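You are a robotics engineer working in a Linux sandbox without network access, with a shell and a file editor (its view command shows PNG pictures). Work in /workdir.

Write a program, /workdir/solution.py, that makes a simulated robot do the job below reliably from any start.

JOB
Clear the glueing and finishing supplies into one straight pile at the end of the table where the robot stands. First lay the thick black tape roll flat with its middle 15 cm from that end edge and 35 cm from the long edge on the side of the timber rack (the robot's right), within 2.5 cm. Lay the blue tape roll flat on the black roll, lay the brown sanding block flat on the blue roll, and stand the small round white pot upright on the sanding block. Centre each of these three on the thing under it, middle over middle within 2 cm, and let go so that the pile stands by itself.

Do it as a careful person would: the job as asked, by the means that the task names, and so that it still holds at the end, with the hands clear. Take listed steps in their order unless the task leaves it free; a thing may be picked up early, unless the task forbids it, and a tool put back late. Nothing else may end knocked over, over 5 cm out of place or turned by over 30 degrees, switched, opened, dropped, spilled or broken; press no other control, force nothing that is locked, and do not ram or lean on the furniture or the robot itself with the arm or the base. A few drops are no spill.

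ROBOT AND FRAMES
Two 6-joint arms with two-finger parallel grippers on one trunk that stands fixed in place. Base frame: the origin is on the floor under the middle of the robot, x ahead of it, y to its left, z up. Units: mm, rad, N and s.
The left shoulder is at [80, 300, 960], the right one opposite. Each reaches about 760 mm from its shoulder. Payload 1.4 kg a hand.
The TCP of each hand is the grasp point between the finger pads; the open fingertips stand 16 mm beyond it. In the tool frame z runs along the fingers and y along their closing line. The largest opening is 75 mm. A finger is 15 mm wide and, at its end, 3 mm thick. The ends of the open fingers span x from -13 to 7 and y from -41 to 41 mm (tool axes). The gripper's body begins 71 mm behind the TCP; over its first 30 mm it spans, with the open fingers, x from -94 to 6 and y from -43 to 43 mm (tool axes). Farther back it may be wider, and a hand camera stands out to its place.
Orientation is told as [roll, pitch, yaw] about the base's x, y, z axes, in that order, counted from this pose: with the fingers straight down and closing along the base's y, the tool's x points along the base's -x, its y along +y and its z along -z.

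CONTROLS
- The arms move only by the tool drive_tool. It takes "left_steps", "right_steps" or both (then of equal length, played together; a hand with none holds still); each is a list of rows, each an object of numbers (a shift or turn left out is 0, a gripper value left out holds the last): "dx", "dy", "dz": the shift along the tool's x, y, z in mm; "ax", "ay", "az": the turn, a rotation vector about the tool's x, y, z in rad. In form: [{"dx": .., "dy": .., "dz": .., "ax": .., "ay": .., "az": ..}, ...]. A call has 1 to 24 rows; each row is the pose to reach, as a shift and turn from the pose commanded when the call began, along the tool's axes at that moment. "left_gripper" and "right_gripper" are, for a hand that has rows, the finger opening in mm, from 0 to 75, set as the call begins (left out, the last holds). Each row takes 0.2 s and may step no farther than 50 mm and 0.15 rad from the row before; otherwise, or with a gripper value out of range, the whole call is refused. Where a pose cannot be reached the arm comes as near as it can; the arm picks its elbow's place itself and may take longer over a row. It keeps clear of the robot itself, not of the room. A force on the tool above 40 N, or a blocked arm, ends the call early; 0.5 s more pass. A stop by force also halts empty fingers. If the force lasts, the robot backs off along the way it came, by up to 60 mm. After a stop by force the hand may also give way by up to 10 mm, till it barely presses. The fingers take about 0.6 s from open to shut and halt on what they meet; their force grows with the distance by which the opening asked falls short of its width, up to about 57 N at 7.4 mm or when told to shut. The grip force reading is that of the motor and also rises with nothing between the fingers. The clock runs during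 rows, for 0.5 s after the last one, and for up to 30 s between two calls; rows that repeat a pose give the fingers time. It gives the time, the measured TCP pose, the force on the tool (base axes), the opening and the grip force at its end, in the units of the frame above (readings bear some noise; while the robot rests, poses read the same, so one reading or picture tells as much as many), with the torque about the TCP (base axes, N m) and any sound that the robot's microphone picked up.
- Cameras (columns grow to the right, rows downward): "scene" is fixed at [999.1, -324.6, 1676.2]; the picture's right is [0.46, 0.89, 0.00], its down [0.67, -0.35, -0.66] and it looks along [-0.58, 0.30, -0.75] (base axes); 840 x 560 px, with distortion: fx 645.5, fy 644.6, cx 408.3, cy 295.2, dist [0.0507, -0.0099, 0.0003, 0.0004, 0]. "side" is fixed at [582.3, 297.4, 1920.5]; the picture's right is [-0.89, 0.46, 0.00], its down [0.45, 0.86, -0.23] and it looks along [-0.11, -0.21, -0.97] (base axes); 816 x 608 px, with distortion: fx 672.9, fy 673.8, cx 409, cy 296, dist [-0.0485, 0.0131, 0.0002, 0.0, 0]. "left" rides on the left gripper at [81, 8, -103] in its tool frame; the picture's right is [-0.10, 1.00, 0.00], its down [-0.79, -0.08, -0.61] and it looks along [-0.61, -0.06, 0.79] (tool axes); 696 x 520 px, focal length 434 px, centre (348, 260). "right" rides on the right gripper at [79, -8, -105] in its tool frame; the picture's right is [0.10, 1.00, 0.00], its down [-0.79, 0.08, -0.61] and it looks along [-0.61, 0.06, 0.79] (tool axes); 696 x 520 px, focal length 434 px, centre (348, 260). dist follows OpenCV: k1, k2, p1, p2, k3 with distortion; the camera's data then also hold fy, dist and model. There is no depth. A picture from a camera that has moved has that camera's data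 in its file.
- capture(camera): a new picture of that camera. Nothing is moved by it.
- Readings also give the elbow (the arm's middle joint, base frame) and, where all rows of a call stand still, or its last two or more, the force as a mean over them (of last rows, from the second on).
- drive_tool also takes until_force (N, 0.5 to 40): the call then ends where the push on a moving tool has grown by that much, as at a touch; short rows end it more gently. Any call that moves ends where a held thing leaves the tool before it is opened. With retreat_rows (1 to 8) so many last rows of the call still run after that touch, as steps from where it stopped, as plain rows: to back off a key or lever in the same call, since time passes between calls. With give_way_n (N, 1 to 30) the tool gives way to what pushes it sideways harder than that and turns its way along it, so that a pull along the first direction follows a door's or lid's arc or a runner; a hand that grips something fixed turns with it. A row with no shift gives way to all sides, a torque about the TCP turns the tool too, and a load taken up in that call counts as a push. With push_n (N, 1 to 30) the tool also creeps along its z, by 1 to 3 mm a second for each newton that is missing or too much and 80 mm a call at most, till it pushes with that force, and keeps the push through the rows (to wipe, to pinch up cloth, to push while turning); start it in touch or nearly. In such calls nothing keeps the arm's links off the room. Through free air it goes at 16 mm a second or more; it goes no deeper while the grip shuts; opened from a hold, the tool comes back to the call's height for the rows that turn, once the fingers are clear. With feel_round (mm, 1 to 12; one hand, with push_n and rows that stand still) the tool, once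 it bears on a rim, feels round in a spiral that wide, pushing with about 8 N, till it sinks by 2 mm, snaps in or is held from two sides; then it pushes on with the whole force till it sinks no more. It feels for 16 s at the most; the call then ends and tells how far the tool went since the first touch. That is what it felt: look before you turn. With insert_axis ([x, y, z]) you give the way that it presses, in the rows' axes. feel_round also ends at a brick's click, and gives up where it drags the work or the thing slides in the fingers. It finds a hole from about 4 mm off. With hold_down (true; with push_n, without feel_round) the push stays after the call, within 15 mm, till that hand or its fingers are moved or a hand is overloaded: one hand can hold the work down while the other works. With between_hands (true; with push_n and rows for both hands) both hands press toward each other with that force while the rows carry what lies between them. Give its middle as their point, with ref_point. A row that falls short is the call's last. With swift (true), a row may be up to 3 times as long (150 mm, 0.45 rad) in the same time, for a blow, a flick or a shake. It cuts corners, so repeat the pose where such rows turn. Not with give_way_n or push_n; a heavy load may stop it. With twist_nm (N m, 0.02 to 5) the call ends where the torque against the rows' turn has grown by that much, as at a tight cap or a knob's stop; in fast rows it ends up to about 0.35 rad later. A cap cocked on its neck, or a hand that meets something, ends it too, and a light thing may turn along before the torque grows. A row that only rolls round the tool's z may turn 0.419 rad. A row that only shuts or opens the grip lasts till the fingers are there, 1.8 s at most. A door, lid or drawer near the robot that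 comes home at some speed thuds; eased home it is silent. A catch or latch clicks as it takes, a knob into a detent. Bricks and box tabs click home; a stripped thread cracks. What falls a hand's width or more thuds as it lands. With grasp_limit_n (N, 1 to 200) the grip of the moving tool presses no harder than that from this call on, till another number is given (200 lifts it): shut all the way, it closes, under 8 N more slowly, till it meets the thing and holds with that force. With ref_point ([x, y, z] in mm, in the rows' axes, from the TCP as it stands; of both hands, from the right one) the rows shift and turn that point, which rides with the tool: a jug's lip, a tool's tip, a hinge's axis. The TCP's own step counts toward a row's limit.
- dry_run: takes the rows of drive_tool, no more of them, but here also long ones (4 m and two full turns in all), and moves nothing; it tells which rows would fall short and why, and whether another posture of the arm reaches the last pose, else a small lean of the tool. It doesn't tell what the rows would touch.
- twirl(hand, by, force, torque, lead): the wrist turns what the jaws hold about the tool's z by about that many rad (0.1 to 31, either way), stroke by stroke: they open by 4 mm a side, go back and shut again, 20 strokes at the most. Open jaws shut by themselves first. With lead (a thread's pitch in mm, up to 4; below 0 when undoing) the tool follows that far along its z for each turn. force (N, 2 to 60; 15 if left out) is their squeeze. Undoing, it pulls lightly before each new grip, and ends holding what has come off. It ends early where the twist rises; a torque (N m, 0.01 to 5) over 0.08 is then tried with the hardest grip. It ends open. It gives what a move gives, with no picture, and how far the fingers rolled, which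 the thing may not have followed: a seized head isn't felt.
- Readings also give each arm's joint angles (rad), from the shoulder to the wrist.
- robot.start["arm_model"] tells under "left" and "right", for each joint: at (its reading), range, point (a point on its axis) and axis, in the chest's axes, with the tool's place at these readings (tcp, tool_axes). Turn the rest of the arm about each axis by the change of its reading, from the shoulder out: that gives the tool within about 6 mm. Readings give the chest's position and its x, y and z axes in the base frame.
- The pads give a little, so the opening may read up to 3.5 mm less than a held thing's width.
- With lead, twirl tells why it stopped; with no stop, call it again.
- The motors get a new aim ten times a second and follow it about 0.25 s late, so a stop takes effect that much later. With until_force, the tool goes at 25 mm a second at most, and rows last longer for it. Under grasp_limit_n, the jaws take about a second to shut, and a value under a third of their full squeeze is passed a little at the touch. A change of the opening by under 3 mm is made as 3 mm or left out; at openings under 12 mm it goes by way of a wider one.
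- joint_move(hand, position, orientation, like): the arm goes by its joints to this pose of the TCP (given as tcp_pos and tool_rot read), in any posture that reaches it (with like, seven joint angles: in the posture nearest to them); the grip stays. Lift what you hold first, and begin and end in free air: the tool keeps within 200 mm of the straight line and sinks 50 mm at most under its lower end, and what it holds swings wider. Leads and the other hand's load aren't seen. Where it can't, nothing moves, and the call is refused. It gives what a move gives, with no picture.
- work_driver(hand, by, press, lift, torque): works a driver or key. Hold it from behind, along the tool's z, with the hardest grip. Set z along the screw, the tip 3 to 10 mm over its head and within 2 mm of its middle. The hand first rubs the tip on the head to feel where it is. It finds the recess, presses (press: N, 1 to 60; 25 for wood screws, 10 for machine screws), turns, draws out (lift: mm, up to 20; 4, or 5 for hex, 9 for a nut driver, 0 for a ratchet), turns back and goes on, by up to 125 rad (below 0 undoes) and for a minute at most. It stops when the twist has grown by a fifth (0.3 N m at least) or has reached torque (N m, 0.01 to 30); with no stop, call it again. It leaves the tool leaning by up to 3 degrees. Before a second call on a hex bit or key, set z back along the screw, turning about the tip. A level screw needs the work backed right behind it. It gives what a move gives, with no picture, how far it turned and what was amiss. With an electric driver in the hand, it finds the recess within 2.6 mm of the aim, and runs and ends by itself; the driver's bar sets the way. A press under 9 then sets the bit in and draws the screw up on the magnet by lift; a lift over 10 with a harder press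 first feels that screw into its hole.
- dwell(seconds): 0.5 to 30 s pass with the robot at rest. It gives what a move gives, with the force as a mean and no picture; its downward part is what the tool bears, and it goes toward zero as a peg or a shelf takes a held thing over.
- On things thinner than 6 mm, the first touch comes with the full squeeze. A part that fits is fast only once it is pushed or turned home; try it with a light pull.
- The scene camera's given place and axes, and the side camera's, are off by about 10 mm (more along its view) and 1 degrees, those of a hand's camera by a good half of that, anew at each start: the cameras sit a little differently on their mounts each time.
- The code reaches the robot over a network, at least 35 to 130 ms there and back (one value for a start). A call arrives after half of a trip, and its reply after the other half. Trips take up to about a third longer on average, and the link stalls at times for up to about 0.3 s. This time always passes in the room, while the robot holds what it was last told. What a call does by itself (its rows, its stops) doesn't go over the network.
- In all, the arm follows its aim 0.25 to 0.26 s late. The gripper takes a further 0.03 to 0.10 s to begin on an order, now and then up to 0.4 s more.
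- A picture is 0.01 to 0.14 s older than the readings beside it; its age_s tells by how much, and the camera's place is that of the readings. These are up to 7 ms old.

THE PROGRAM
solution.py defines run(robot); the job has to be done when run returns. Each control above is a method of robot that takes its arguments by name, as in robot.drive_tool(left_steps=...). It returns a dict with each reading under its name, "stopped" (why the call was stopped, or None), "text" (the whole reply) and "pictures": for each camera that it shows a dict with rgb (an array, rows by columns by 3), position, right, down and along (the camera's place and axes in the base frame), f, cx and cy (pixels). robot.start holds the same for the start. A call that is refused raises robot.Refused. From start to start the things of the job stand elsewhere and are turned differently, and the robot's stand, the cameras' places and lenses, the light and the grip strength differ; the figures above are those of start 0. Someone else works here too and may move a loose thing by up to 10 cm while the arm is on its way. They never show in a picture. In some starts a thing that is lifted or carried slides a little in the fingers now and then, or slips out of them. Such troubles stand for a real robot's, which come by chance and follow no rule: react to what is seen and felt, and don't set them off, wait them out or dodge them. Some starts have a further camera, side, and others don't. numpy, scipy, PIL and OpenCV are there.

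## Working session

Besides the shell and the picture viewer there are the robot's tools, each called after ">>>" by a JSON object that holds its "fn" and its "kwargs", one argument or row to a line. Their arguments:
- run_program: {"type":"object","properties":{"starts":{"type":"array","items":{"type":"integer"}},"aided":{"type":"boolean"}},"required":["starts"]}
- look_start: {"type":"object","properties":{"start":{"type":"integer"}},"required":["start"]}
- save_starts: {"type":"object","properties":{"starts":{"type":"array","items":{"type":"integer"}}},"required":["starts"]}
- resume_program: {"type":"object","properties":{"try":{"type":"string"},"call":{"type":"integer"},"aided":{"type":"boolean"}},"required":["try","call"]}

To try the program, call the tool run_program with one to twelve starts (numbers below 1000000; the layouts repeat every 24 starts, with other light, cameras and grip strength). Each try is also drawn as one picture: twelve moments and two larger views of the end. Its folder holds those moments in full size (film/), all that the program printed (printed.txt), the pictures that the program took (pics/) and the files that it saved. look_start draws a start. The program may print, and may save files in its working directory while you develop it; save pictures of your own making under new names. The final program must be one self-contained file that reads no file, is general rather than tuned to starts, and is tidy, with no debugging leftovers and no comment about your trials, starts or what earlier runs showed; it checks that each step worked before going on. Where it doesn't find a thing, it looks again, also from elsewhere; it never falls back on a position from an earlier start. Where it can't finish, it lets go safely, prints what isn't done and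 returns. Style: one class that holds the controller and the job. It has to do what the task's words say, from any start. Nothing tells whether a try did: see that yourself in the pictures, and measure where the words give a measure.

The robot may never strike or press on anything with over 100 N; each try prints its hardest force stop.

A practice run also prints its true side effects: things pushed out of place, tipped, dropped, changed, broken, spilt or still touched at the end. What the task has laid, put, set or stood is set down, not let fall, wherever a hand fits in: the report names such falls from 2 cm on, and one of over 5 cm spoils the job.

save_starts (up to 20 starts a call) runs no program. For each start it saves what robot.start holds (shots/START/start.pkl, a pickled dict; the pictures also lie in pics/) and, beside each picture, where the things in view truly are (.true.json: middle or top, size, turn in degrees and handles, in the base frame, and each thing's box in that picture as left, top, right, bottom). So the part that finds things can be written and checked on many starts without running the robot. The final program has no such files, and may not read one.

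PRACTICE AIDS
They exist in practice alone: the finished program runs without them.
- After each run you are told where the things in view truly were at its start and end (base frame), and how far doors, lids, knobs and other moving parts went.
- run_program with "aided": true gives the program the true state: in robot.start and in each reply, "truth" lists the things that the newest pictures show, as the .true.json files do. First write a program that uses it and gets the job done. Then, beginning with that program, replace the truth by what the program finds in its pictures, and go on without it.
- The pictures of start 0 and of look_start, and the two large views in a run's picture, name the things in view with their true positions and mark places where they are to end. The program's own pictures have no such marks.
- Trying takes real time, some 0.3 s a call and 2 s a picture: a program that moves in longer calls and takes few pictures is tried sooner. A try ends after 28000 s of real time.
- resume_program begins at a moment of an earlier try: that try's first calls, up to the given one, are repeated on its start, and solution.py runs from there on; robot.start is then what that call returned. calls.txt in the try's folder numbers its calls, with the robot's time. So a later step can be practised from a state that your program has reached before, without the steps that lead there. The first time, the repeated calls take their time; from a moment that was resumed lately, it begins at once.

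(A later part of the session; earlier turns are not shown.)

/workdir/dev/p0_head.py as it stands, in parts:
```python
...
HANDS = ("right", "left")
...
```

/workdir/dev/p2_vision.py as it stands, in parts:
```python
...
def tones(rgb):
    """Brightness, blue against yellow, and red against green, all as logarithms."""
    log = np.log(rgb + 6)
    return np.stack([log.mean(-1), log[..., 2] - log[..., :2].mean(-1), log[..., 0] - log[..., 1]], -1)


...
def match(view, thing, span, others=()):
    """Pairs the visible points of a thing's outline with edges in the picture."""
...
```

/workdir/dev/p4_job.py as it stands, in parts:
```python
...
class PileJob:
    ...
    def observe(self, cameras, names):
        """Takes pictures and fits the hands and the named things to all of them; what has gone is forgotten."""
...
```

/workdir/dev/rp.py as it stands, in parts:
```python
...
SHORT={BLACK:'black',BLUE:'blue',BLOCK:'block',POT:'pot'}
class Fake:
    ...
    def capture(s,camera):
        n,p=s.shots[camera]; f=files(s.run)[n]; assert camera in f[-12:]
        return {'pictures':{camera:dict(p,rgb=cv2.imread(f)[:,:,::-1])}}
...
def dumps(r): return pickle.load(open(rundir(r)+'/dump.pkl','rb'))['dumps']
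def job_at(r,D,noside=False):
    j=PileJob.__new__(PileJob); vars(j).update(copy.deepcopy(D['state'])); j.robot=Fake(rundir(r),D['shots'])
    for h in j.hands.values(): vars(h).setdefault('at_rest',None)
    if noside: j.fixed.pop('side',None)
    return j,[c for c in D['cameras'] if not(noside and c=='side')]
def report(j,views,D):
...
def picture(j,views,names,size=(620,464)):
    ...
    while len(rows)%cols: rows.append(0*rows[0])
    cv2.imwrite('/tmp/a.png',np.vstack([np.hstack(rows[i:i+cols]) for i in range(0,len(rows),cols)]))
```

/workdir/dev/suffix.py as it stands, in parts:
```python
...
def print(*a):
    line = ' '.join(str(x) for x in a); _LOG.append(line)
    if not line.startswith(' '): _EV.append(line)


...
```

```bash
cd /workdir && cat > dev/lg.py <<'EOF'
import sys,re,glob
r,s=sys.argv[1].split(':'); L=open(glob.glob(f'/workdir/runs/{int(r):03d}_start{s}')[0]+'/log.txt').read().split('\n')
if len(sys.argv)==2:
    last=''
    for l in L:
        m=re.match(r' obs(\d+) #(\d+)',l)
        if m: last='obs%s #%s'%m.groups()
        if l and not l.startswith(' ') and not l.startswith(('HOVER cost','REACH True','PICK True')) or 'LOST' in l or ('stopped' in l and 'as was asked' not in l): print(last,'|',l[:170])
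    sys.exit()
a,b=int(sys.argv[2]),int(sys.argv[3]); only=sys.argv[4:]; cur=0
for l in L:
    m=re.match(r' +(?:obs\d+ )?#(\d+)',l)
    if m: cur=int(m.group(1))
    if a<=cur<=b:
        if l.startswith('     ') and only and l.split()[0] not in only: continue
        l=re.sub(r'\[ +','[',re.sub(r' +',' ',l)).replace('right','R').replace('left','L').replace("'",'').replace('_gripper','g').replace('until_force','uf').replace(' {}','')
        l=re.sub(r' cpu [\d.]+','',l); l=re.sub(r'stopped in row (\d+) \(.*?\): the force on the tool changed.*',r'TOUCH\1',l)
        print(l[:190].strip())
EOF
python3 dev/lg.py 7:6
```

```text
obs0 #6 | MOVE for black : black right -> [550.4  42.9 900. ] cost 0.2 hold [[  0.  -46.   36.9]] pitch 42 heading 8 cpu 0.3
obs8 #41 | PUT True
obs9 #48 | MOVE for blue : blue left -> [546.1  40.3 948. ] cost 0.2 hold [[  0.  -46.   21.9]] pitch 42 heading -16 cpu 0.2
obs16 #78 | PUT False
obs22 #101 | PUT True
obs23 #108 | MOVE for blue : blue left -> [546.1  40.5 948. ] cost 0.2 hold [[  0.  -46.   22.2]] pitch 36 heading -32 cpu 0.4
obs30 #137 | PUT False
obs35 #156 | PUT True
obs36 #163 | MOVE for blue : blue left -> [546.2  40.4 948. ] cost 0.4 hold [[  0.  -46.   22.2]] pitch 36 heading -16 cpu 0.3
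obs44 #197 | PUT False
obs52 #228 | PUT True
obs53 #235 | MOVE for blue : blue left -> [546.1  40.5 948. ] cost 0.2 hold [[  0.  -46.   22.2]] pitch 36 heading -32 cpu 0.6
obs57 #252 |   #253 left n=23 d=176 {} -> [ 459.4  158.3 1012.8] F[0.3 0.  0.5] gap 0.0 43N t=255 stopped in row 13 (left hand): the held thing left the tool; the commanded pose is no
obs57 #252 | The blue tape roll slipped out of the fingers.
obs57 #252 | PUT False
obs58 #260 |      blue LOST {'name': 'masking tape', 'centre': [772.0, -67.0, 12.0], 'size': [112.0, 112.0, 25.0], 'yaw': -73.0, 'tilt': 180, 'foot_top_z': [0.0, 25.0]}
obs59 #266 |      blue LOST {'name': 'masking tape', 'centre': [772.0, -67.0, 12.0], 'size': [112.0, 112.0, 25.0], 'yaw': -73.0, 'tilt': 180, 'foot_top_z': [0.0, 25.0]}
obs60 #272 |      blue LOST {'name': 'masking tape', 'centre': [772.0, -67.0, 12.0], 'size': [112.0, 112.0, 25.0], 'yaw': -73.0, 'tilt': 180, 'foot_top_z': [0.0, 25.0]}
obs60 #272 | Cannot go on: not found: blue tape roll.
obs60 #272 | Not done: placing the blue tape roll, the sanding block, the white pot.
```

```bash
cd /workdir && python3 dev/lg.py 7:6 58 112 blue; python3 dev/lg.py 7:6 246 256 blue
```

```text
obs12 #60 l lean[-0.3 2.6 -0.9] shift[-2. 7.6 -8.1]
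blue [668.2 242.5 912.5] tilt 0.0 ERR[-0.8 2.5 0.5] truetilt 0 le 0.85/0.72 sc 1.00/0.52 si 0.00/0.01
REACH True
#61 L n=6 d=0 {Lg: 0.0} -> [656.7 190.6 929.2] F[-0.9 1.3 1.4] gap 18.9 60N t=65
#62 L n=6 d=34 -> [645.4 192.4 939.8] F[5.8 -0.9 -2.3] gap 18.9 60N t=67
#63 L n=3 d=14 -> [638.4 194.5 951.4] F[3.6 -0.2 -2.3] gap 18.9 60N t=68
PICK True
obs13 #66 l lean[-0.4 2.8 -0.9] shift[-2.3 7.2 -10. ]
blue [651. 245.1 932.7] tilt 2.3 ERR[-1. 3.1 -1.3] truetilt 2 inhand[3.5 45.8 8.1] le 0.98/0.64 sc 1.00/0.56 si 1.00/0.02
#67 L n=23 d=181 -> [544.9 55.9 1014.7] F[7.3 -2.4 1.8] gap 18.9 60N t=75
obs14 #70 l lean[0.6 2.7 0.1] shift[0.8 8.2 -9.6]
blue [568.3 103.9 997.5] tilt 1.9 ERR[0.3 1.9 -0.5] truetilt 2 inhand[3.6 45.5 7.9] le 1.00/0.64 sc 1.00/0.66 si 1.00/0.01
#71 L n=9 d=69 -> [514.1 -5.5 1002.1] F[0.6 -0.3 -0.5] gap 18.9 60N t=79
obs15 #74 l lean[0.9 2.8 -0.6] shift[2.4 9.2 -9.8]
blue [537.8 44.3 984.6] tilt 0.8 ERR[0.8 2.3 -0.4] truetilt 1 inhand[3.8 45.8 7.6] le 0.98/0.64 sc 1.00/0.66 si 1.00/0.20
#75 L n=4 d=18 -> [519.8 -9. 993.4] F[-5.1 3.9 -2.3] gap 18.9 60N t=81
obs16 #78 l lean[0.9 2.5 -0.6] shift[1.4 8.6 -9.8]
blue [542.3 40.3 975.4] tilt 0.9 ERR[0.3 2.3 -0.6] truetilt 1 inhand[3.6 45.7 7.8] le 0.98/0.64 sc 1.00/0.64 si 1.00/0.16
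PUT False
obs17 #81 l lean[0.8 2.5 -0.6] shift[1.4 8.7 -9.8]
blue [542.4 40.4 975.3] tilt 1.0 ERR[0.4 2.4 -0.7] truetilt 1 inhand[3.6 45.8 7.9] le 0.98/0.64 sc 1.00/0.65 si 1.00/0.17
#82 L n=23 d=185 -> [461.1 160.6 989. ] F[3.9 -1.6 -0.6] gap 18.9 60N t=90
obs18 #85 l lean[0.1 2.6 -0.4] shift[-0.9 4.4 -8.1]
blue [480.6 205.7 971.9] tilt 1.2 ERR[-0.4 1.7 -0.1] truetilt 1 inhand[3.5 45.6 7.9] le 0.98/0.64 sc 1.00/0.61 si 0.00/0.00
#86 L n=11 d=81 -> [438.3 226.5 949.4] F[4.7 -2. 0.1] gap 18.9 60N t=94
obs19 #89 l lean[-1.4 6.3 -0.1] shift[-2.3 5. -4.2]
blue [457.3 271.2 933.4] tilt 4.3 ERR[-0.7 2.2 0.4] truetilt 1 inhand[2.7 45.5 9.4] le 0.84/0.69 sc 1.00/0.62 si 1.00/0.03
#90 L n=4 d=20 -> [450.1 225.4 937.6] F[1.5 0.9 1. ] gap 18.9 60N t=96
obs20 #93 l lean[-0.3 2.3 -0.5] shift[-0.5 4.7 -7.1]
blue [471.5 270.5 924.2] tilt 4.2 ERR[-0.5 1.5 0.2] truetilt 4 inhand[3.4 45.5 8.1] le 0.88/0.69 sc 1.00/0.65 si 1.00/0.09
#94 L n=2 d=4 -> [447.7 223.5 933.9] F[-3.2 0.6 -2.8] gap 18.9 60N t=98
obs21 #97 l lean[-0.1 2. -0.5] shift[-0.3 4.3 -6.8]
blue [468.4 268.2 919.6] tilt 1.0 ERR[0.4 1.2 0.6] truetilt 1 inhand[3.6 45.4 7.9] le 1.00/0.64 sc 0.92/0.63 si 1.00/0.05
#98 L n=4 d=10 {uf: 12} -> [450.9 221.9 928. ] F[2.2 0.5 0.3] gap 18.9 60N t=101
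obs22 #101 l lean[-0.1 2. -0.6] shift[-0.5 3.5 -6.8]
blue [471.5 265.7 913.2] tilt 0.2 ERR[-0.5 0.7 0.2] truetilt 0 inhand[3.5 45.4 7.8] le 1.00/0.64 sc 1.00/0.55 si 1.00/0.07
PUT True
#102 L n=6 d=0 {Lg: 52.0} -> [451.1 222.1 928. ] F[-4.3 0.5 0. ] gap 51.8 0N t=104
#103 L n=9 d=55 -> [433. 230.1 972.8] F[-1. -0.6 -3.2] gap 51.8 0N t=107
#104 L n=8 d=159 -> [333.2 269.7 1091.3] F[-0.5 0. -1.3] gap 51.8 0N t=109
obs23 #108 r lean[-2.1 -0.1 3.1] shift[0.1 -0. -0.7] l lean[-0.7 2.3 -0.3] shift[-3.3 1.4 -3.5]
blue [471.2 266. 912.5] tilt 0.0 ERR[-0.8 1. 0.5] truetilt 0 sc 1.00/0.92 si 0.99/0.87 ri 0.00/0.00 le 0.72/0.98
MOVE for blue : blue L -> [546.1 40.5 948. ] cost 0.2 hold [[0. -46. 22.2]] pitch 36 heading -32
#109 L n=8 d=164 {Lg: 52.0} -> [431.9 241.6 972.7] F[0. -1. 1.7] gap 51.8 0N t=114
obs24 #112 l lean[-0.5 2.4 -0.3] shift[-2. 2.1 -5.1]
blue [471. 266.1 912.5] tilt 0.0 ERR[-1. 1.1 0.5] truetilt 0 le 0.60/0.72 sc 1.00/0.88 si 1.00/0.26
HOVER cost 0.2 pitch 36 heading -32
obs56 #247 l lean[-0.5 3. 0.1] shift[-2.2 6. -4.3]
blue [470. 266.5 912.5] tilt 0.0 ERR[-1. 1.5 0.5] truetilt 0 le 0.78/0.63 sc 1.00/0.61 si 0.00/0.00
REACH True
#248 L n=6 d=0 {Lg: 0.0} -> [447.9 222.7 929.9] F[-1.4 0.7 1.2] gap 18.4 60N t=248
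#249 L n=6 d=34 -> [432.3 227.3 945.7] F[-0.1 -1.6 -4.8] gap 18.4 61N t=249
PICK True
obs57 #252 l lean[-0.4 2.5 -0.3] shift[-1.9 2.5 -5.7]
blue [458. 266.5 927.4] tilt 2.6 ERR[-0. 1.5 0.4] truetilt 3 inhand[3.5 46.1 11.7] le 0.77/0.66 sc 1.00/0.66 si 0.00/0.00
#253 L n=23 d=176 -> [459.4 158.3 1012.8] F[0.3 0. 0.5] gap 0.0 43N t=255 stopped in row 13 (L hand): the held thing L the tool; the commanded pose is now the
The blue tape roll slipped out of the fingers.
PUT False
#254 L n=6 d=0 {Lg: 52.0} -> [459.4 158.3 1012.8] F[0.3 0.2 0.1] gap 51.8 0N t=257 heard: thud
#255 L n=9 d=55 -> [442.1 168.7 1056.5] F[0.1 -1.7 -2.6] gap 51.8 0N t=259
#256 L n=7 d=153 -> [334.8 270.6 1092.5] F[3.1 -1.3 2.2] gap 51.8 0N t=262
```

View /workdir/runs/007_start6/film.png

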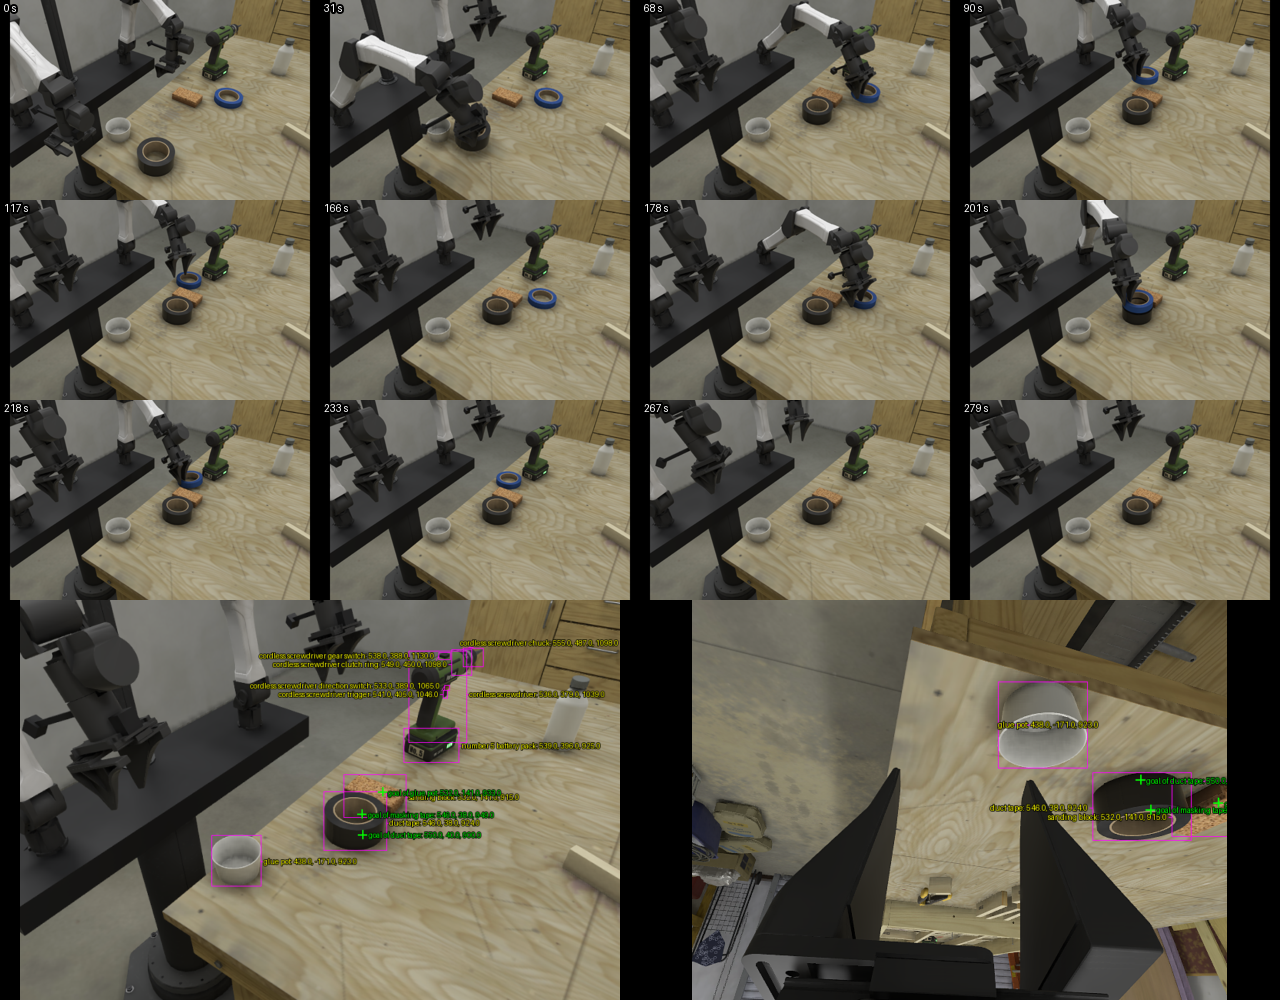

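```bash
cd /workdir && python3 dev/lg.py 7:6 74 78 black; python3 dev/lg.py 7:3; python3 dev/lg.py 7:4; python3 dev/lg.py 7:9; python3 dev/lg.py 7:11; python3 dev/lg.py 7:12; grep -h "held thing" runs/007_*/log.txt | cut -c1-400
```

```text
obs15 #74 l lean[0.9 2.8 -0.6] shift[2.4 9.2 -9.8]
black [545.9 40.6 924. ] tilt 0.0 ERR[-0.1 2.6 -0. ] truetilt 0 le 0.50/0.17 sc 0.94/0.60 si 0.00/0.00
#75 L n=4 d=18 -> [519.8 -9. 993.4] F[-5.1 3.9 -2.3] gap 18.9 60N t=81
obs16 #78 l lean[0.9 2.5 -0.6] shift[1.4 8.6 -9.8]
black [539.9 51.5 910.2] tilt 5.0 ERR[-6.1 13.5 -13.8] truetilt 0 le 0.09/0.09 sc 0.93/0.53 si 0.20/0.04
PUT False
obs0 #6 | MOVE for black : black right -> [550.1 -12.6 900. ] cost 0.2 hold [[ 0.  46.  37.1]] pitch 39 heading 16 cpu 0.1
obs6 #33 | PUT True
obs7 #40 | MOVE for black : black right -> [550.1 -12.6 900. ] cost 0.1 hold [[  0.  -46.   37.2]] pitch 36 heading 24 cpu 0.2
obs15 #74 | PUT True
obs16 #81 | MOVE for blue : blue left -> [548.9 -12.3 948. ] cost 0.2 hold [[  0.  -46.   21.9]] pitch 42 heading -16 cpu 0.2
obs20 #99 |   #100 left n=23 d=187 {} -> [581.8  99.6 980.2] F[ 0.2 -0.3 -0.9] gap 0.0 45N t=103 stopped in row 10 (left hand): the held thing left the tool; the commanded pose is no
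obs20 #99 | The blue tape roll slipped out of the fingers.
obs20 #99 | PUT False
obs21 #107 | MOVE for blue : blue left -> [548.9 -12.3 948. ] cost 0.8 hold [[  0.  -46.   22.1]] pitch 39 heading -24 cpu 0.3
obs28 #137 | PUT True
obs29 #144 | MOVE for block : block left -> [547.6 -12.1 973. ] cost 0.3 hold [[ 0.   0.  22.7]] pitch 44 heading 1 cpu 0.1
obs37 #177 | PUT True
obs38 #184 | MOVE for pot : pot right -> [ 549.   -14.3 1003. ] cost 0.3 hold [[  0.  -38.   39.4]] pitch 46 heading -8 cpu 0.1
obs49 #229 | PUT True
obs50 #237 | The pile stands.
obs0 #6 | MOVE for black : black right -> [551.6 -10.1 900. ] cost 0.2 hold [[ 0.  46.  36.7]] pitch 44 heading 32 cpu 0.2
obs7 #35 |   #37 right n=6 d=34 {} -> [613.7  14.  967.5] F[ 5.7  3.9 -0.7] gap 22.3 52N t=34 stopped in row 5 (right hand): the force on the tool passed its limit at 40 N (the read
obs12 #58 | PUT True
obs13 #65 | MOVE for blue : blue left -> [561.3 -12.9 948. ] cost 0.3 hold [[  0.  -46.   21.7]] pitch 44 heading -24 cpu 0.2
obs22 #102 | PUT True
obs23 #109 | MOVE for block : block left -> [560.8 -11.  973. ] cost 0.5 hold [[ 0.   0.  22.1]] pitch 49 heading -0 cpu 0.1
obs31 #142 | PUT True
obs32 #149 | MOVE for pot : pot right -> [ 559.6  -14.8 1003. ] cost 0.2 hold [[  0.  -38.   39.7]] pitch 44 heading 8 cpu 0.2
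obs38 #175 | PUT False
obs44 #198 | PUT True
obs45 #205 | MOVE for pot : pot right -> [ 559.5  -14.8 1003. ] cost 0.2 hold [[  0.  -38.   39.7]] pitch 44 heading 16 cpu 0.2
obs52 #234 | PUT True
obs53 #241 | The pile stands.
obs0 #6 | MOVE for black : black right -> [600.3  -7.2 900. ] cost 0.7 hold [[ 0.  46.  35.5]] pitch 54 heading 24 cpu 0.1
obs9 #45 | PUT True
obs10 #52 | MOVE for blue : blue left -> [608.   -3.1 948. ] cost 2.0 hold [[ 0.  46.  20.8]] pitch 52 heading 16 cpu 1.3
obs18 #86 | PUT True
obs19 #93 | MOVE for block : block left -> [607.   -5.4 973. ] cost 1.0 hold [[-24.    0.   22.1]] pitch 49 heading -0 cpu 0.1
obs27 #126 | PUT False
obs37 #165 | PUT True
obs37 #165 |   #166 left n=6 d=0 {'left_gripper': 75.0} -> [495.7 132.2 914.5] F[-0.4  1.  -0.4] gap 75.0 0N t=162 stopped in row 1 (left hand): the force on the tool passed its limit
obs38 #172 | MOVE for block : block left -> [607.1  -5.3 973. ] cost 1.1 hold [[-24.    0.   22.1]] pitch 49 heading -14 cpu 0.1
obs45 #201 | PUT True
obs46 #208 | MOVE for pot : pot right -> [ 608.3   -6.8 1003. ] cost 0.9 hold [[ 0.  38.  38.1]] pitch 56 heading 8 cpu 0.1
obs62 #278 | PUT True
obs63 #285 | The pile stands.
obs0 #6 | MOVE for black : black right -> [551.1  -4.5 900. ] cost 0.2 hold [[  0.  -46.   37.1]] pitch 39 heading 8 cpu 0.2
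obs5 #29 | PUT False
obs6 #32 | PUT False
obs7 #35 | PUT False
obs8 #44 | MOVE for blue : blue left -> [559.  -3. 948.] cost 0.4 hold [[  0.  -46.   22.1]] pitch 39 heading -32 cpu 0.2
obs16 #78 | PUT True
obs17 #85 | MOVE for block : block left -> [558.   -2.3 973. ] cost 0.3 hold [[ 0.   0.  22.7]] pitch 44 heading 0 cpu 0.1
obs26 #122 | PUT True
obs27 #129 | MOVE for pot : pot right -> [ 559.1   -6.4 1003. ] cost 0.3 hold [[  0.  -38.   39.4]] pitch 46 heading 0 cpu 0.1
obs35 #162 | PUT True
obs36 #169 | The pile stands.
obs0 #6 | MOVE for black : black right -> [551.3 -57.5 900. ] cost 0.2 hold [[ 0.  46.  36.9]] pitch 42 heading 24 cpu 0.2
obs1 #11 | HOVER None
obs2 #16 | MOVE for black : black right -> [551.3 -57.5 900. ] cost 2.5 hold [[ 0.  46.  35.1]] pitch 56 heading 32 cpu 1.5
obs12 #58 | PUT True
obs13 #65 | MOVE for blue : blue left -> [554.  -55.3 948. ] cost 0.6 hold [[  0.  -46.   21.7]] pitch 44 heading -32 cpu 0.2
obs22 #102 | PUT True
obs23 #109 | MOVE for block : block right -> [555.  -57.9 973. ] cost 0.5 hold [[ 0.   0.  22.9]] pitch 42 heading -0 cpu 0.1
obs31 #142 | PUT True
obs32 #149 | MOVE for pot : pot right -> [ 555.4  -58.1 1003. ] cost 0.2 hold [[ 0.  38.  39.7]] pitch 44 heading 16 cpu 0.1
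obs41 #186 | PUT True
obs42 #193 | The pile stands.
  #100 left n=23 d=187 {} -> [581.8  99.6 980.2] F[ 0.2 -0.3 -0.9] gap 0.0 45N t=103 stopped in row 10 (left hand): the held thing left the tool; the commanded pose is now the 
  #253 left n=23 d=176 {} -> [ 459.4  158.3 1012.8] F[0.3 0.  0.5] gap 0.0 43N t=255 stopped in row 13 (left hand): the held thing left the tool; the commanded pose is now the 
```

```bash
cd /workdir && python3 dev/lg.py 7:11 14 44 black; echo; python3 dev/lg.py 7:3 30 40 black; echo; python3 dev/lg.py 7:4 12 42 black;  grep -h "#37 " runs/007_start4/log.txt
```

```text
obs2 #15 r lean[-0.2 4.8 -0.1] shift[0.7 -3.3 -10.9]
black [631.7 -111.2 924. ] tilt 0.0 ERR[0.7 4.8 -0. ] truetilt 0 ri 0.69/0.73 sc 0.82/0.24 si 0.81/0.68
#16 R n=7 d=43 {uf: 18, Rg: 56.0} -> [634.9 -151.9 946. ] F[-5.3 -0.9 -0.3] gap 56.0 0N t=21
obs3 #19 r lean[-0.4 4.3 0.4] shift[0.4 -2.5 -11. ]
black [631.8 -111. 924. ] tilt 0.0 ERR[0.8 5. -0. ] truetilt 0 ri 1.00/0.66 sc 1.00/0.02 si 0.78/0.56
REACH True
#20 R n=6 d=0 {Rg: 0.0} -> [636.3 -151.2 945.4] F[-0.6 -0.7 0.8] gap 20.3 59N t=24
#21 R n=6 d=34 -> [625.3 -153.8 949.4] F[4.2 1.9 -2.2] gap 20.3 59N t=26
#22 R n=4 d=22 -> [612. -157.5 967.9] F[5.9 0.6 -1. ] gap 20.3 59N t=28
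PICK True
obs4 #25 r lean[-0.3 4.3 0.6] shift[0.2 -3.5 -13.3]
black [604.7 -116. 944. ] tilt 3.2 ERR[0.7 5. -1. ] truetilt 3 inhand[6.4 45.8 7.9] ri 0.93/0.54 sc 1.00/0.09 si 0.81/0.60
#26 R n=15 d=122 -> [562.4 -49. 976.8] F[6.2 2.1 -0.6] gap 17.3 58N t=32
obs5 #29 r lean[-3.7 4.2 3.1] shift[-12.1 -10. -33.1]
black [543.8 -19. 926. ] tilt 36.0 ERR[-2.2 -3. -2. ] truetilt 2 inhand[0.3 39.7 19.5] ri 0.30/0.68 sc 0.34/0.25 si 0.78/0.64
PUT False
obs6 #32 r lean[-4.5 3.9 2.8] shift[-9.5 -16.7 -35.6]
black [543.9 -18.2 928. ] tilt 44.5 ERR[-2.1 -2.2 0. ] truetilt 2 inhand[-3.9 47.4 15.7] ri 0.62/0.53 sc 0.50/0.17 si 0.75/0.69
PUT False
obs7 #35 r lean[-5.3 3.3 1.8] shift[-5.1 -14.4 -40.5]
black [544.1 -18.4 926.4] tilt 46.0 ERR[-1.9 -2.4 -1.6] truetilt 2 inhand[-2.1 47.1 8.9] ri 0.68/0.47 sc 0.35/0.15 si 0.71/0.71
PUT False
#36 R n=7 d=36 {uf: 12} -> [572.7 -40.1 971.1] F[5. 2.8 5.4] gap 16.7 59N t=38
#37 R n=6 d=0 {Rg: 56.0} -> [573.2 -41.3 972.2] F[-0.6 0.2 -1.4] gap 55.9 0N t=40
#38 R n=10 d=64 -> [545.1 -53.8 1002.4] F[1.5 0.3 -2.2] gap 55.9 0N t=43
#39 R n=4 d=23 -> [535.2 -58.1 1022.4] F[0.6 0.2 -1.5] gap 55.9 0N t=44
#40 R n=13 d=306 -> [329. -275.1 1098.6] F[4. 0.4 1.2] gap 55.9 0N t=48
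obs8 #44 r lean[0.9 4. 0.7] shift[-0.1 2.3 -6.7] l lean[-1.3 3.6 3. ] shift[-2.1 3.9 -4. ]
black [559. -3. 924.] tilt 0.0 ERR[1. 4. 0.] truetilt 0 sc 0.99/1.00 si 0.81/1.00 ri 0.93/0.72 le 0.99/0.67
MOVE for blue : blue L -> [559. -3. 948.] cost 0.4 hold [[0. -46. 22.1]] pitch 39 heading -32

#30 R n=5 d=18 -> [508.3 14.7 964.5] F[7.8 4.2 -0.8] gap 19.7 59N t=35
obs6 #33 r lean[-2.1 2.8 -1.1] shift[0.1 -5.4 -12.8]
black [543.4 -17.8 936.3] tilt 14.6 ERR[-0.6 -3.8 -0.7] truetilt 13 inhand[7.1 -45.4 9.1] ri 0.51/0.39 sc 0.96/0.68 si 0.78/0.16
PUT True
#34 R n=6 d=0 {Rg: 56.0} -> [511.7 17.7 972.4] F[3.5 2.8 -0.9] gap 55.7 0N t=38
#35 R n=10 d=64 -> [496.5 -0.5 1035.2] F[-0.4 -0.5 -2. ] gap 55.7 0N t=41
#36 R n=14 d=319 -> [331.8 -267.5 1093.9] F[0.4 1.4 -1. ] gap 55.7 0N t=44
obs7 #40 r lean[-1. 2.5 -1.2] shift[-1.3 -4.6 -2.7] l lean[-1.2 -1.4 1.3] shift[-3.7 -3.8 2.9]
black [541.1 -26. 924. ] tilt 0.0 ERR[0.1 -3. 0. ] truetilt 0 sc 1.00/1.00 si 0.95/1.00 ri 0.98/0.80 le 0.96/0.79
MOVE for black : black R -> [550.1 -12.6 900. ] cost 0.1 hold [[0. -46. 37.2]] pitch 36 heading 24

#12 R n=2 d=6 {Rg: 56.0} -> [596. -10.9 994.6] F[-6.2 -3.6 -1.2] gap 56.0 0N t=19
obs2 #15 r lean[-1.5 8.4 -1.5] shift[3.4 -15.1 -25.5]
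black [639.7 -43.7 924. ] tilt 0.0 ERR[1.7 -0.7 -0. ] truetilt 0 ri 0.74/0.66 sc 1.00/0.82 si 0.81/0.59
#16 R n=3 d=12 {Rg: 56.0} -> [595.5 -1.8 989.6] F[1. -0.3 0.5] gap 56.0 0N t=20
obs3 #19 r lean[-1.6 8.4 -1.5] shift[3.9 -15.5 -26.6]
black [639.8 -43.7 924. ] tilt 0.0 ERR[1.8 -0.7 -0. ] truetilt 0 ri 0.77/0.56 sc 1.00/0.74 si 0.78/0.54
#20 R n=6 d=33 {uf: 18, Rg: 56.0} -> [611.1 10.4 971.1] F[-13.3 -7.6 -3.7] gap 56.0 0N t=23
obs4 #23 r lean[3.3 4.2 -0.6] shift[4.6 -15. -28. ]
black [639.9 -43.7 924. ] tilt 0.0 ERR[1.9 -0.7 -0. ] truetilt 0 ri 0.64/0.31 sc 1.00/0.72 si 0.75/0.48
#24 R n=3 d=6 {uf: 18, Rg: 56.0} -> [618.7 15.6 982.7] F[-10.9 -7.4 -1. ] gap 56.0 0N t=25
obs5 #27 r lean[3.3 4.2 -0.6] shift[4.6 -15. -28. ]
black [638.9 -43.9 924. ] tilt 0.0 ERR[1.9 -0.9 -0. ] truetilt 0 ri 0.14/0.28 sc 0.99/0.78 si 0.76/0.44
#28 R n=4 d=21 {uf: 18, Rg: 56.0} -> [613.6 9.7 952.5] F[0.7 0.3 -3.1] gap 56.0 0N t=28 TOUCH4
obs6 #31 r lean[-1.4 6.6 -0.9] shift[-7.9 -20.2 -32.6]
black [627.9 -46.9 924. ] tilt 0.0 ERR[1.9 -0.9 -0. ] truetilt 0 ri 0.88/0.40 sc 0.96/0.63 si 0.74/0.40
#32 R n=4 d=17 {uf: 18, Rg: 56.0} -> [614.2 10.9 964.8] F[2.7 1.1 1.8] gap 56.0 0N t=30 TOUCH3
obs7 #35 r lean[2.8 3.7 -0.2] shift[-6.2 -16.8 -31. ]
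black [627.8 -46.9 924. ] tilt 0.0 ERR[1.8 -0.9 -0. ] truetilt 0 ri 0.69/0.33 sc 0.99/0.66 si 0.75/0.46
REACH True
#36 R n=6 d=0 {Rg: 0.0} -> [611.8 11. 959.3] F[-13.7 -7.3 -0.7] gap 22.3 53N t=32
#37 R n=6 d=34 -> [613.7 14. 967.5] F[5.7 3.9 -0.7] gap 22.3 52N t=34 stopped in row 5 (R hand): the force on the tool passed its limit at 40 N (the reading stops so far: 1, the hardest at
#38 R n=4 d=17 -> [601.3 7. 969.9] F[9.6 5.5 0.5] gap 22.3 53N t=35 stops so far: 1, the hardest at 40 N
#39 R n=3 d=14 -> [595. 3.1 979.7] F[13.5 7.8 1.4] gap 22.3 53N t=37 stops so far: 1, the hardest at 40 N
PICK True
obs8 #42 r lean[3.9 1.9 -0.2] shift[-3.7 -14.5 -31.5]
black [616.6 -49.5 941.2] tilt 7.5 ERR[4.6 2.5 -2.8] truetilt 2 inhand[4.7 -45.7 5.4] ri 1.00/0.28 sc 0.71/0.71 si 0.92/0.53
  #37 right n=6 d=34 {} -> [613.7  14.  967.5] F[ 5.7  3.9 -0.7] gap 22.3 52N t=34 stopped in row 5 (right hand): the force on the tool passed its limit at 40 N (the reading stops so far: 1, the hardest at 40 N
```

```bash
cd /workdir && python3 dev/lg.py 7:4 0 11 black; cd dev; cat > hv.py <<'EOF'
# hand views only: hv.py run:start obs...
from rp import *
r=sys.argv[1]; DD=dumps(r); ims=[]; noside='-n' in sys.argv
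for k in [a for a in sys.argv[2:] if a!='-n']:
    D=DD[int(k)]; j,cams=job_at(r,D,noside); views=j.observe(cams,D['names'])
    print('obs',k,report(j,views,D)); v=[v for v in views if v.hand][0]
    im=picture(j,[v],list(j.things),(560,420))[0].copy(); im=(255*(im/255.)**0.6).astype(np.uint8); cv2.putText(im,k,(5,20),0,0.7,(0,255,255),2); ims.append(im)
cols=min(3,len(ims))
while len(ims)%cols: ims.append(0*ims[0])
cv2.imwrite('/tmp/a.png',np.vstack([np.hstack(ims[i:i+cols]) for i in range(0,len(ims),cols)]))
EOF
python3 hv.py 7:4 1 2 3 4 5 7 >/dev/null && echo ok
```

```text
#1 R n=12 d=211 {Rg: 75.0} -> [326.4 -272.7 1084.1] F[0.6 -0.7 -0.1] gap 75.0 0N t=3
#2 L n=12 d=208 {Lg: 75.0} -> [327. 273. 1086.] F[0.4 0.8 -1.7] gap 75.0 0N t=6
obs0 #6 r lean[1.1 8. -2.6] shift[-1.4 -2.5 -9.6] l lean[-1.6 -1.4 1.3] shift[0.1 -1.7 2.9]
black [640.5 -43. 924. ] tilt 0.0 ERR[2.5 -0. -0. ] truetilt 0 sc 1.00/1.00 si 0.91/1.00 ri 0.97/0.30 le 0.89/0.49
table (array([400.4, -359.6, 900. ]), np.float64(-0.2)) [400. -360. 900.] drill (array([544.5, 350.5, 900. ]), 80) [539.0, 346.0, 925.0]
MOVE for black : black R -> [551.6 -10.1 900. ] cost 0.2 hold [[0. 46. 36.7]] pitch 44 heading 32
#7 R n=16 d=383 {Rg: 56.0} -> [596.4 -11.8 1010.9] F[4.6 2.3 1.2] gap 56.0 0N t=16
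#8 R n=2 d=17 {Rg: 56.0} -> [595.2 -13.1 993. ] F[10.6 5.6 3.2] gap 56.0 0N t=17
obs1 #11 r lean[1.4 6.7 -2.1] shift[1.3 -6. -14.5]
black [639.7 -43.5 924. ] tilt 0.0 ERR[1.7 -0.5 -0. ] truetilt 0 ri 0.15/0.58 sc 0.99/0.82 si 0.82/0.59
HOVER cost 0.2 pitch 44 heading 32
ok
```

View /tmp/a.png

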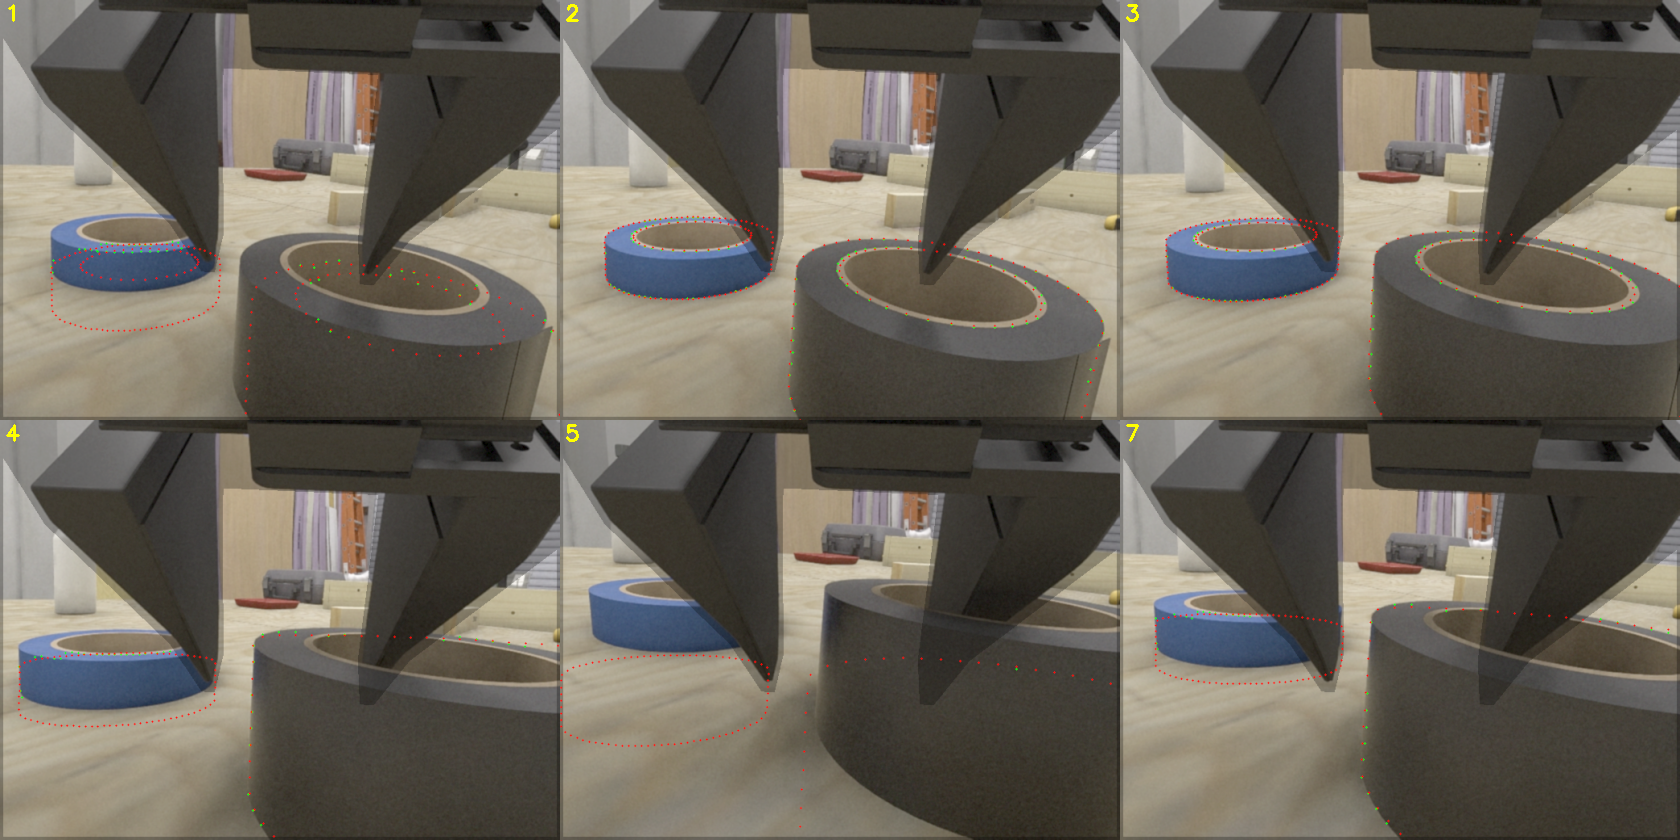

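```bash
cd /workdir/dev; cat > lk.py <<'EOF'
# likeness maps: lk.py thing run:start/obs[/camera] ...
from rp import *
name={v:k for k,v in SHORT.items()}[sys.argv[1]]; ims=[]
for a in sys.argv[2:]:
    r,k,*c=a.split('/'); D=dumps(r)[int(k)]; j,cams=job_at(r,D); v=j.capture(c[0] if c else [c for c in cams if c in HANDS][0])
    t=tones(v.rgb)-j.wood[v.camera]; f=lambda x:cv2.resize(np.clip(x,0,255).astype(np.uint8),(420,315),interpolation=cv2.INTER_AREA)[::-1,::-1]
    g=lambda x:f(np.repeat(x[...,None],3,2))
    ims.append(np.hstack([f(v.rgb[...,::-1]),g(255*v.like[name]),g(255+t[...,0]*127),g(128+t[...,1]*400)]))
cv2.imwrite('/tmp/a.png',np.vstack(ims)); print('ok')
EOF
python3 lk.py black 7:4/1 7:4/4 7:11/5 7:3/6
```

```text
ok
```

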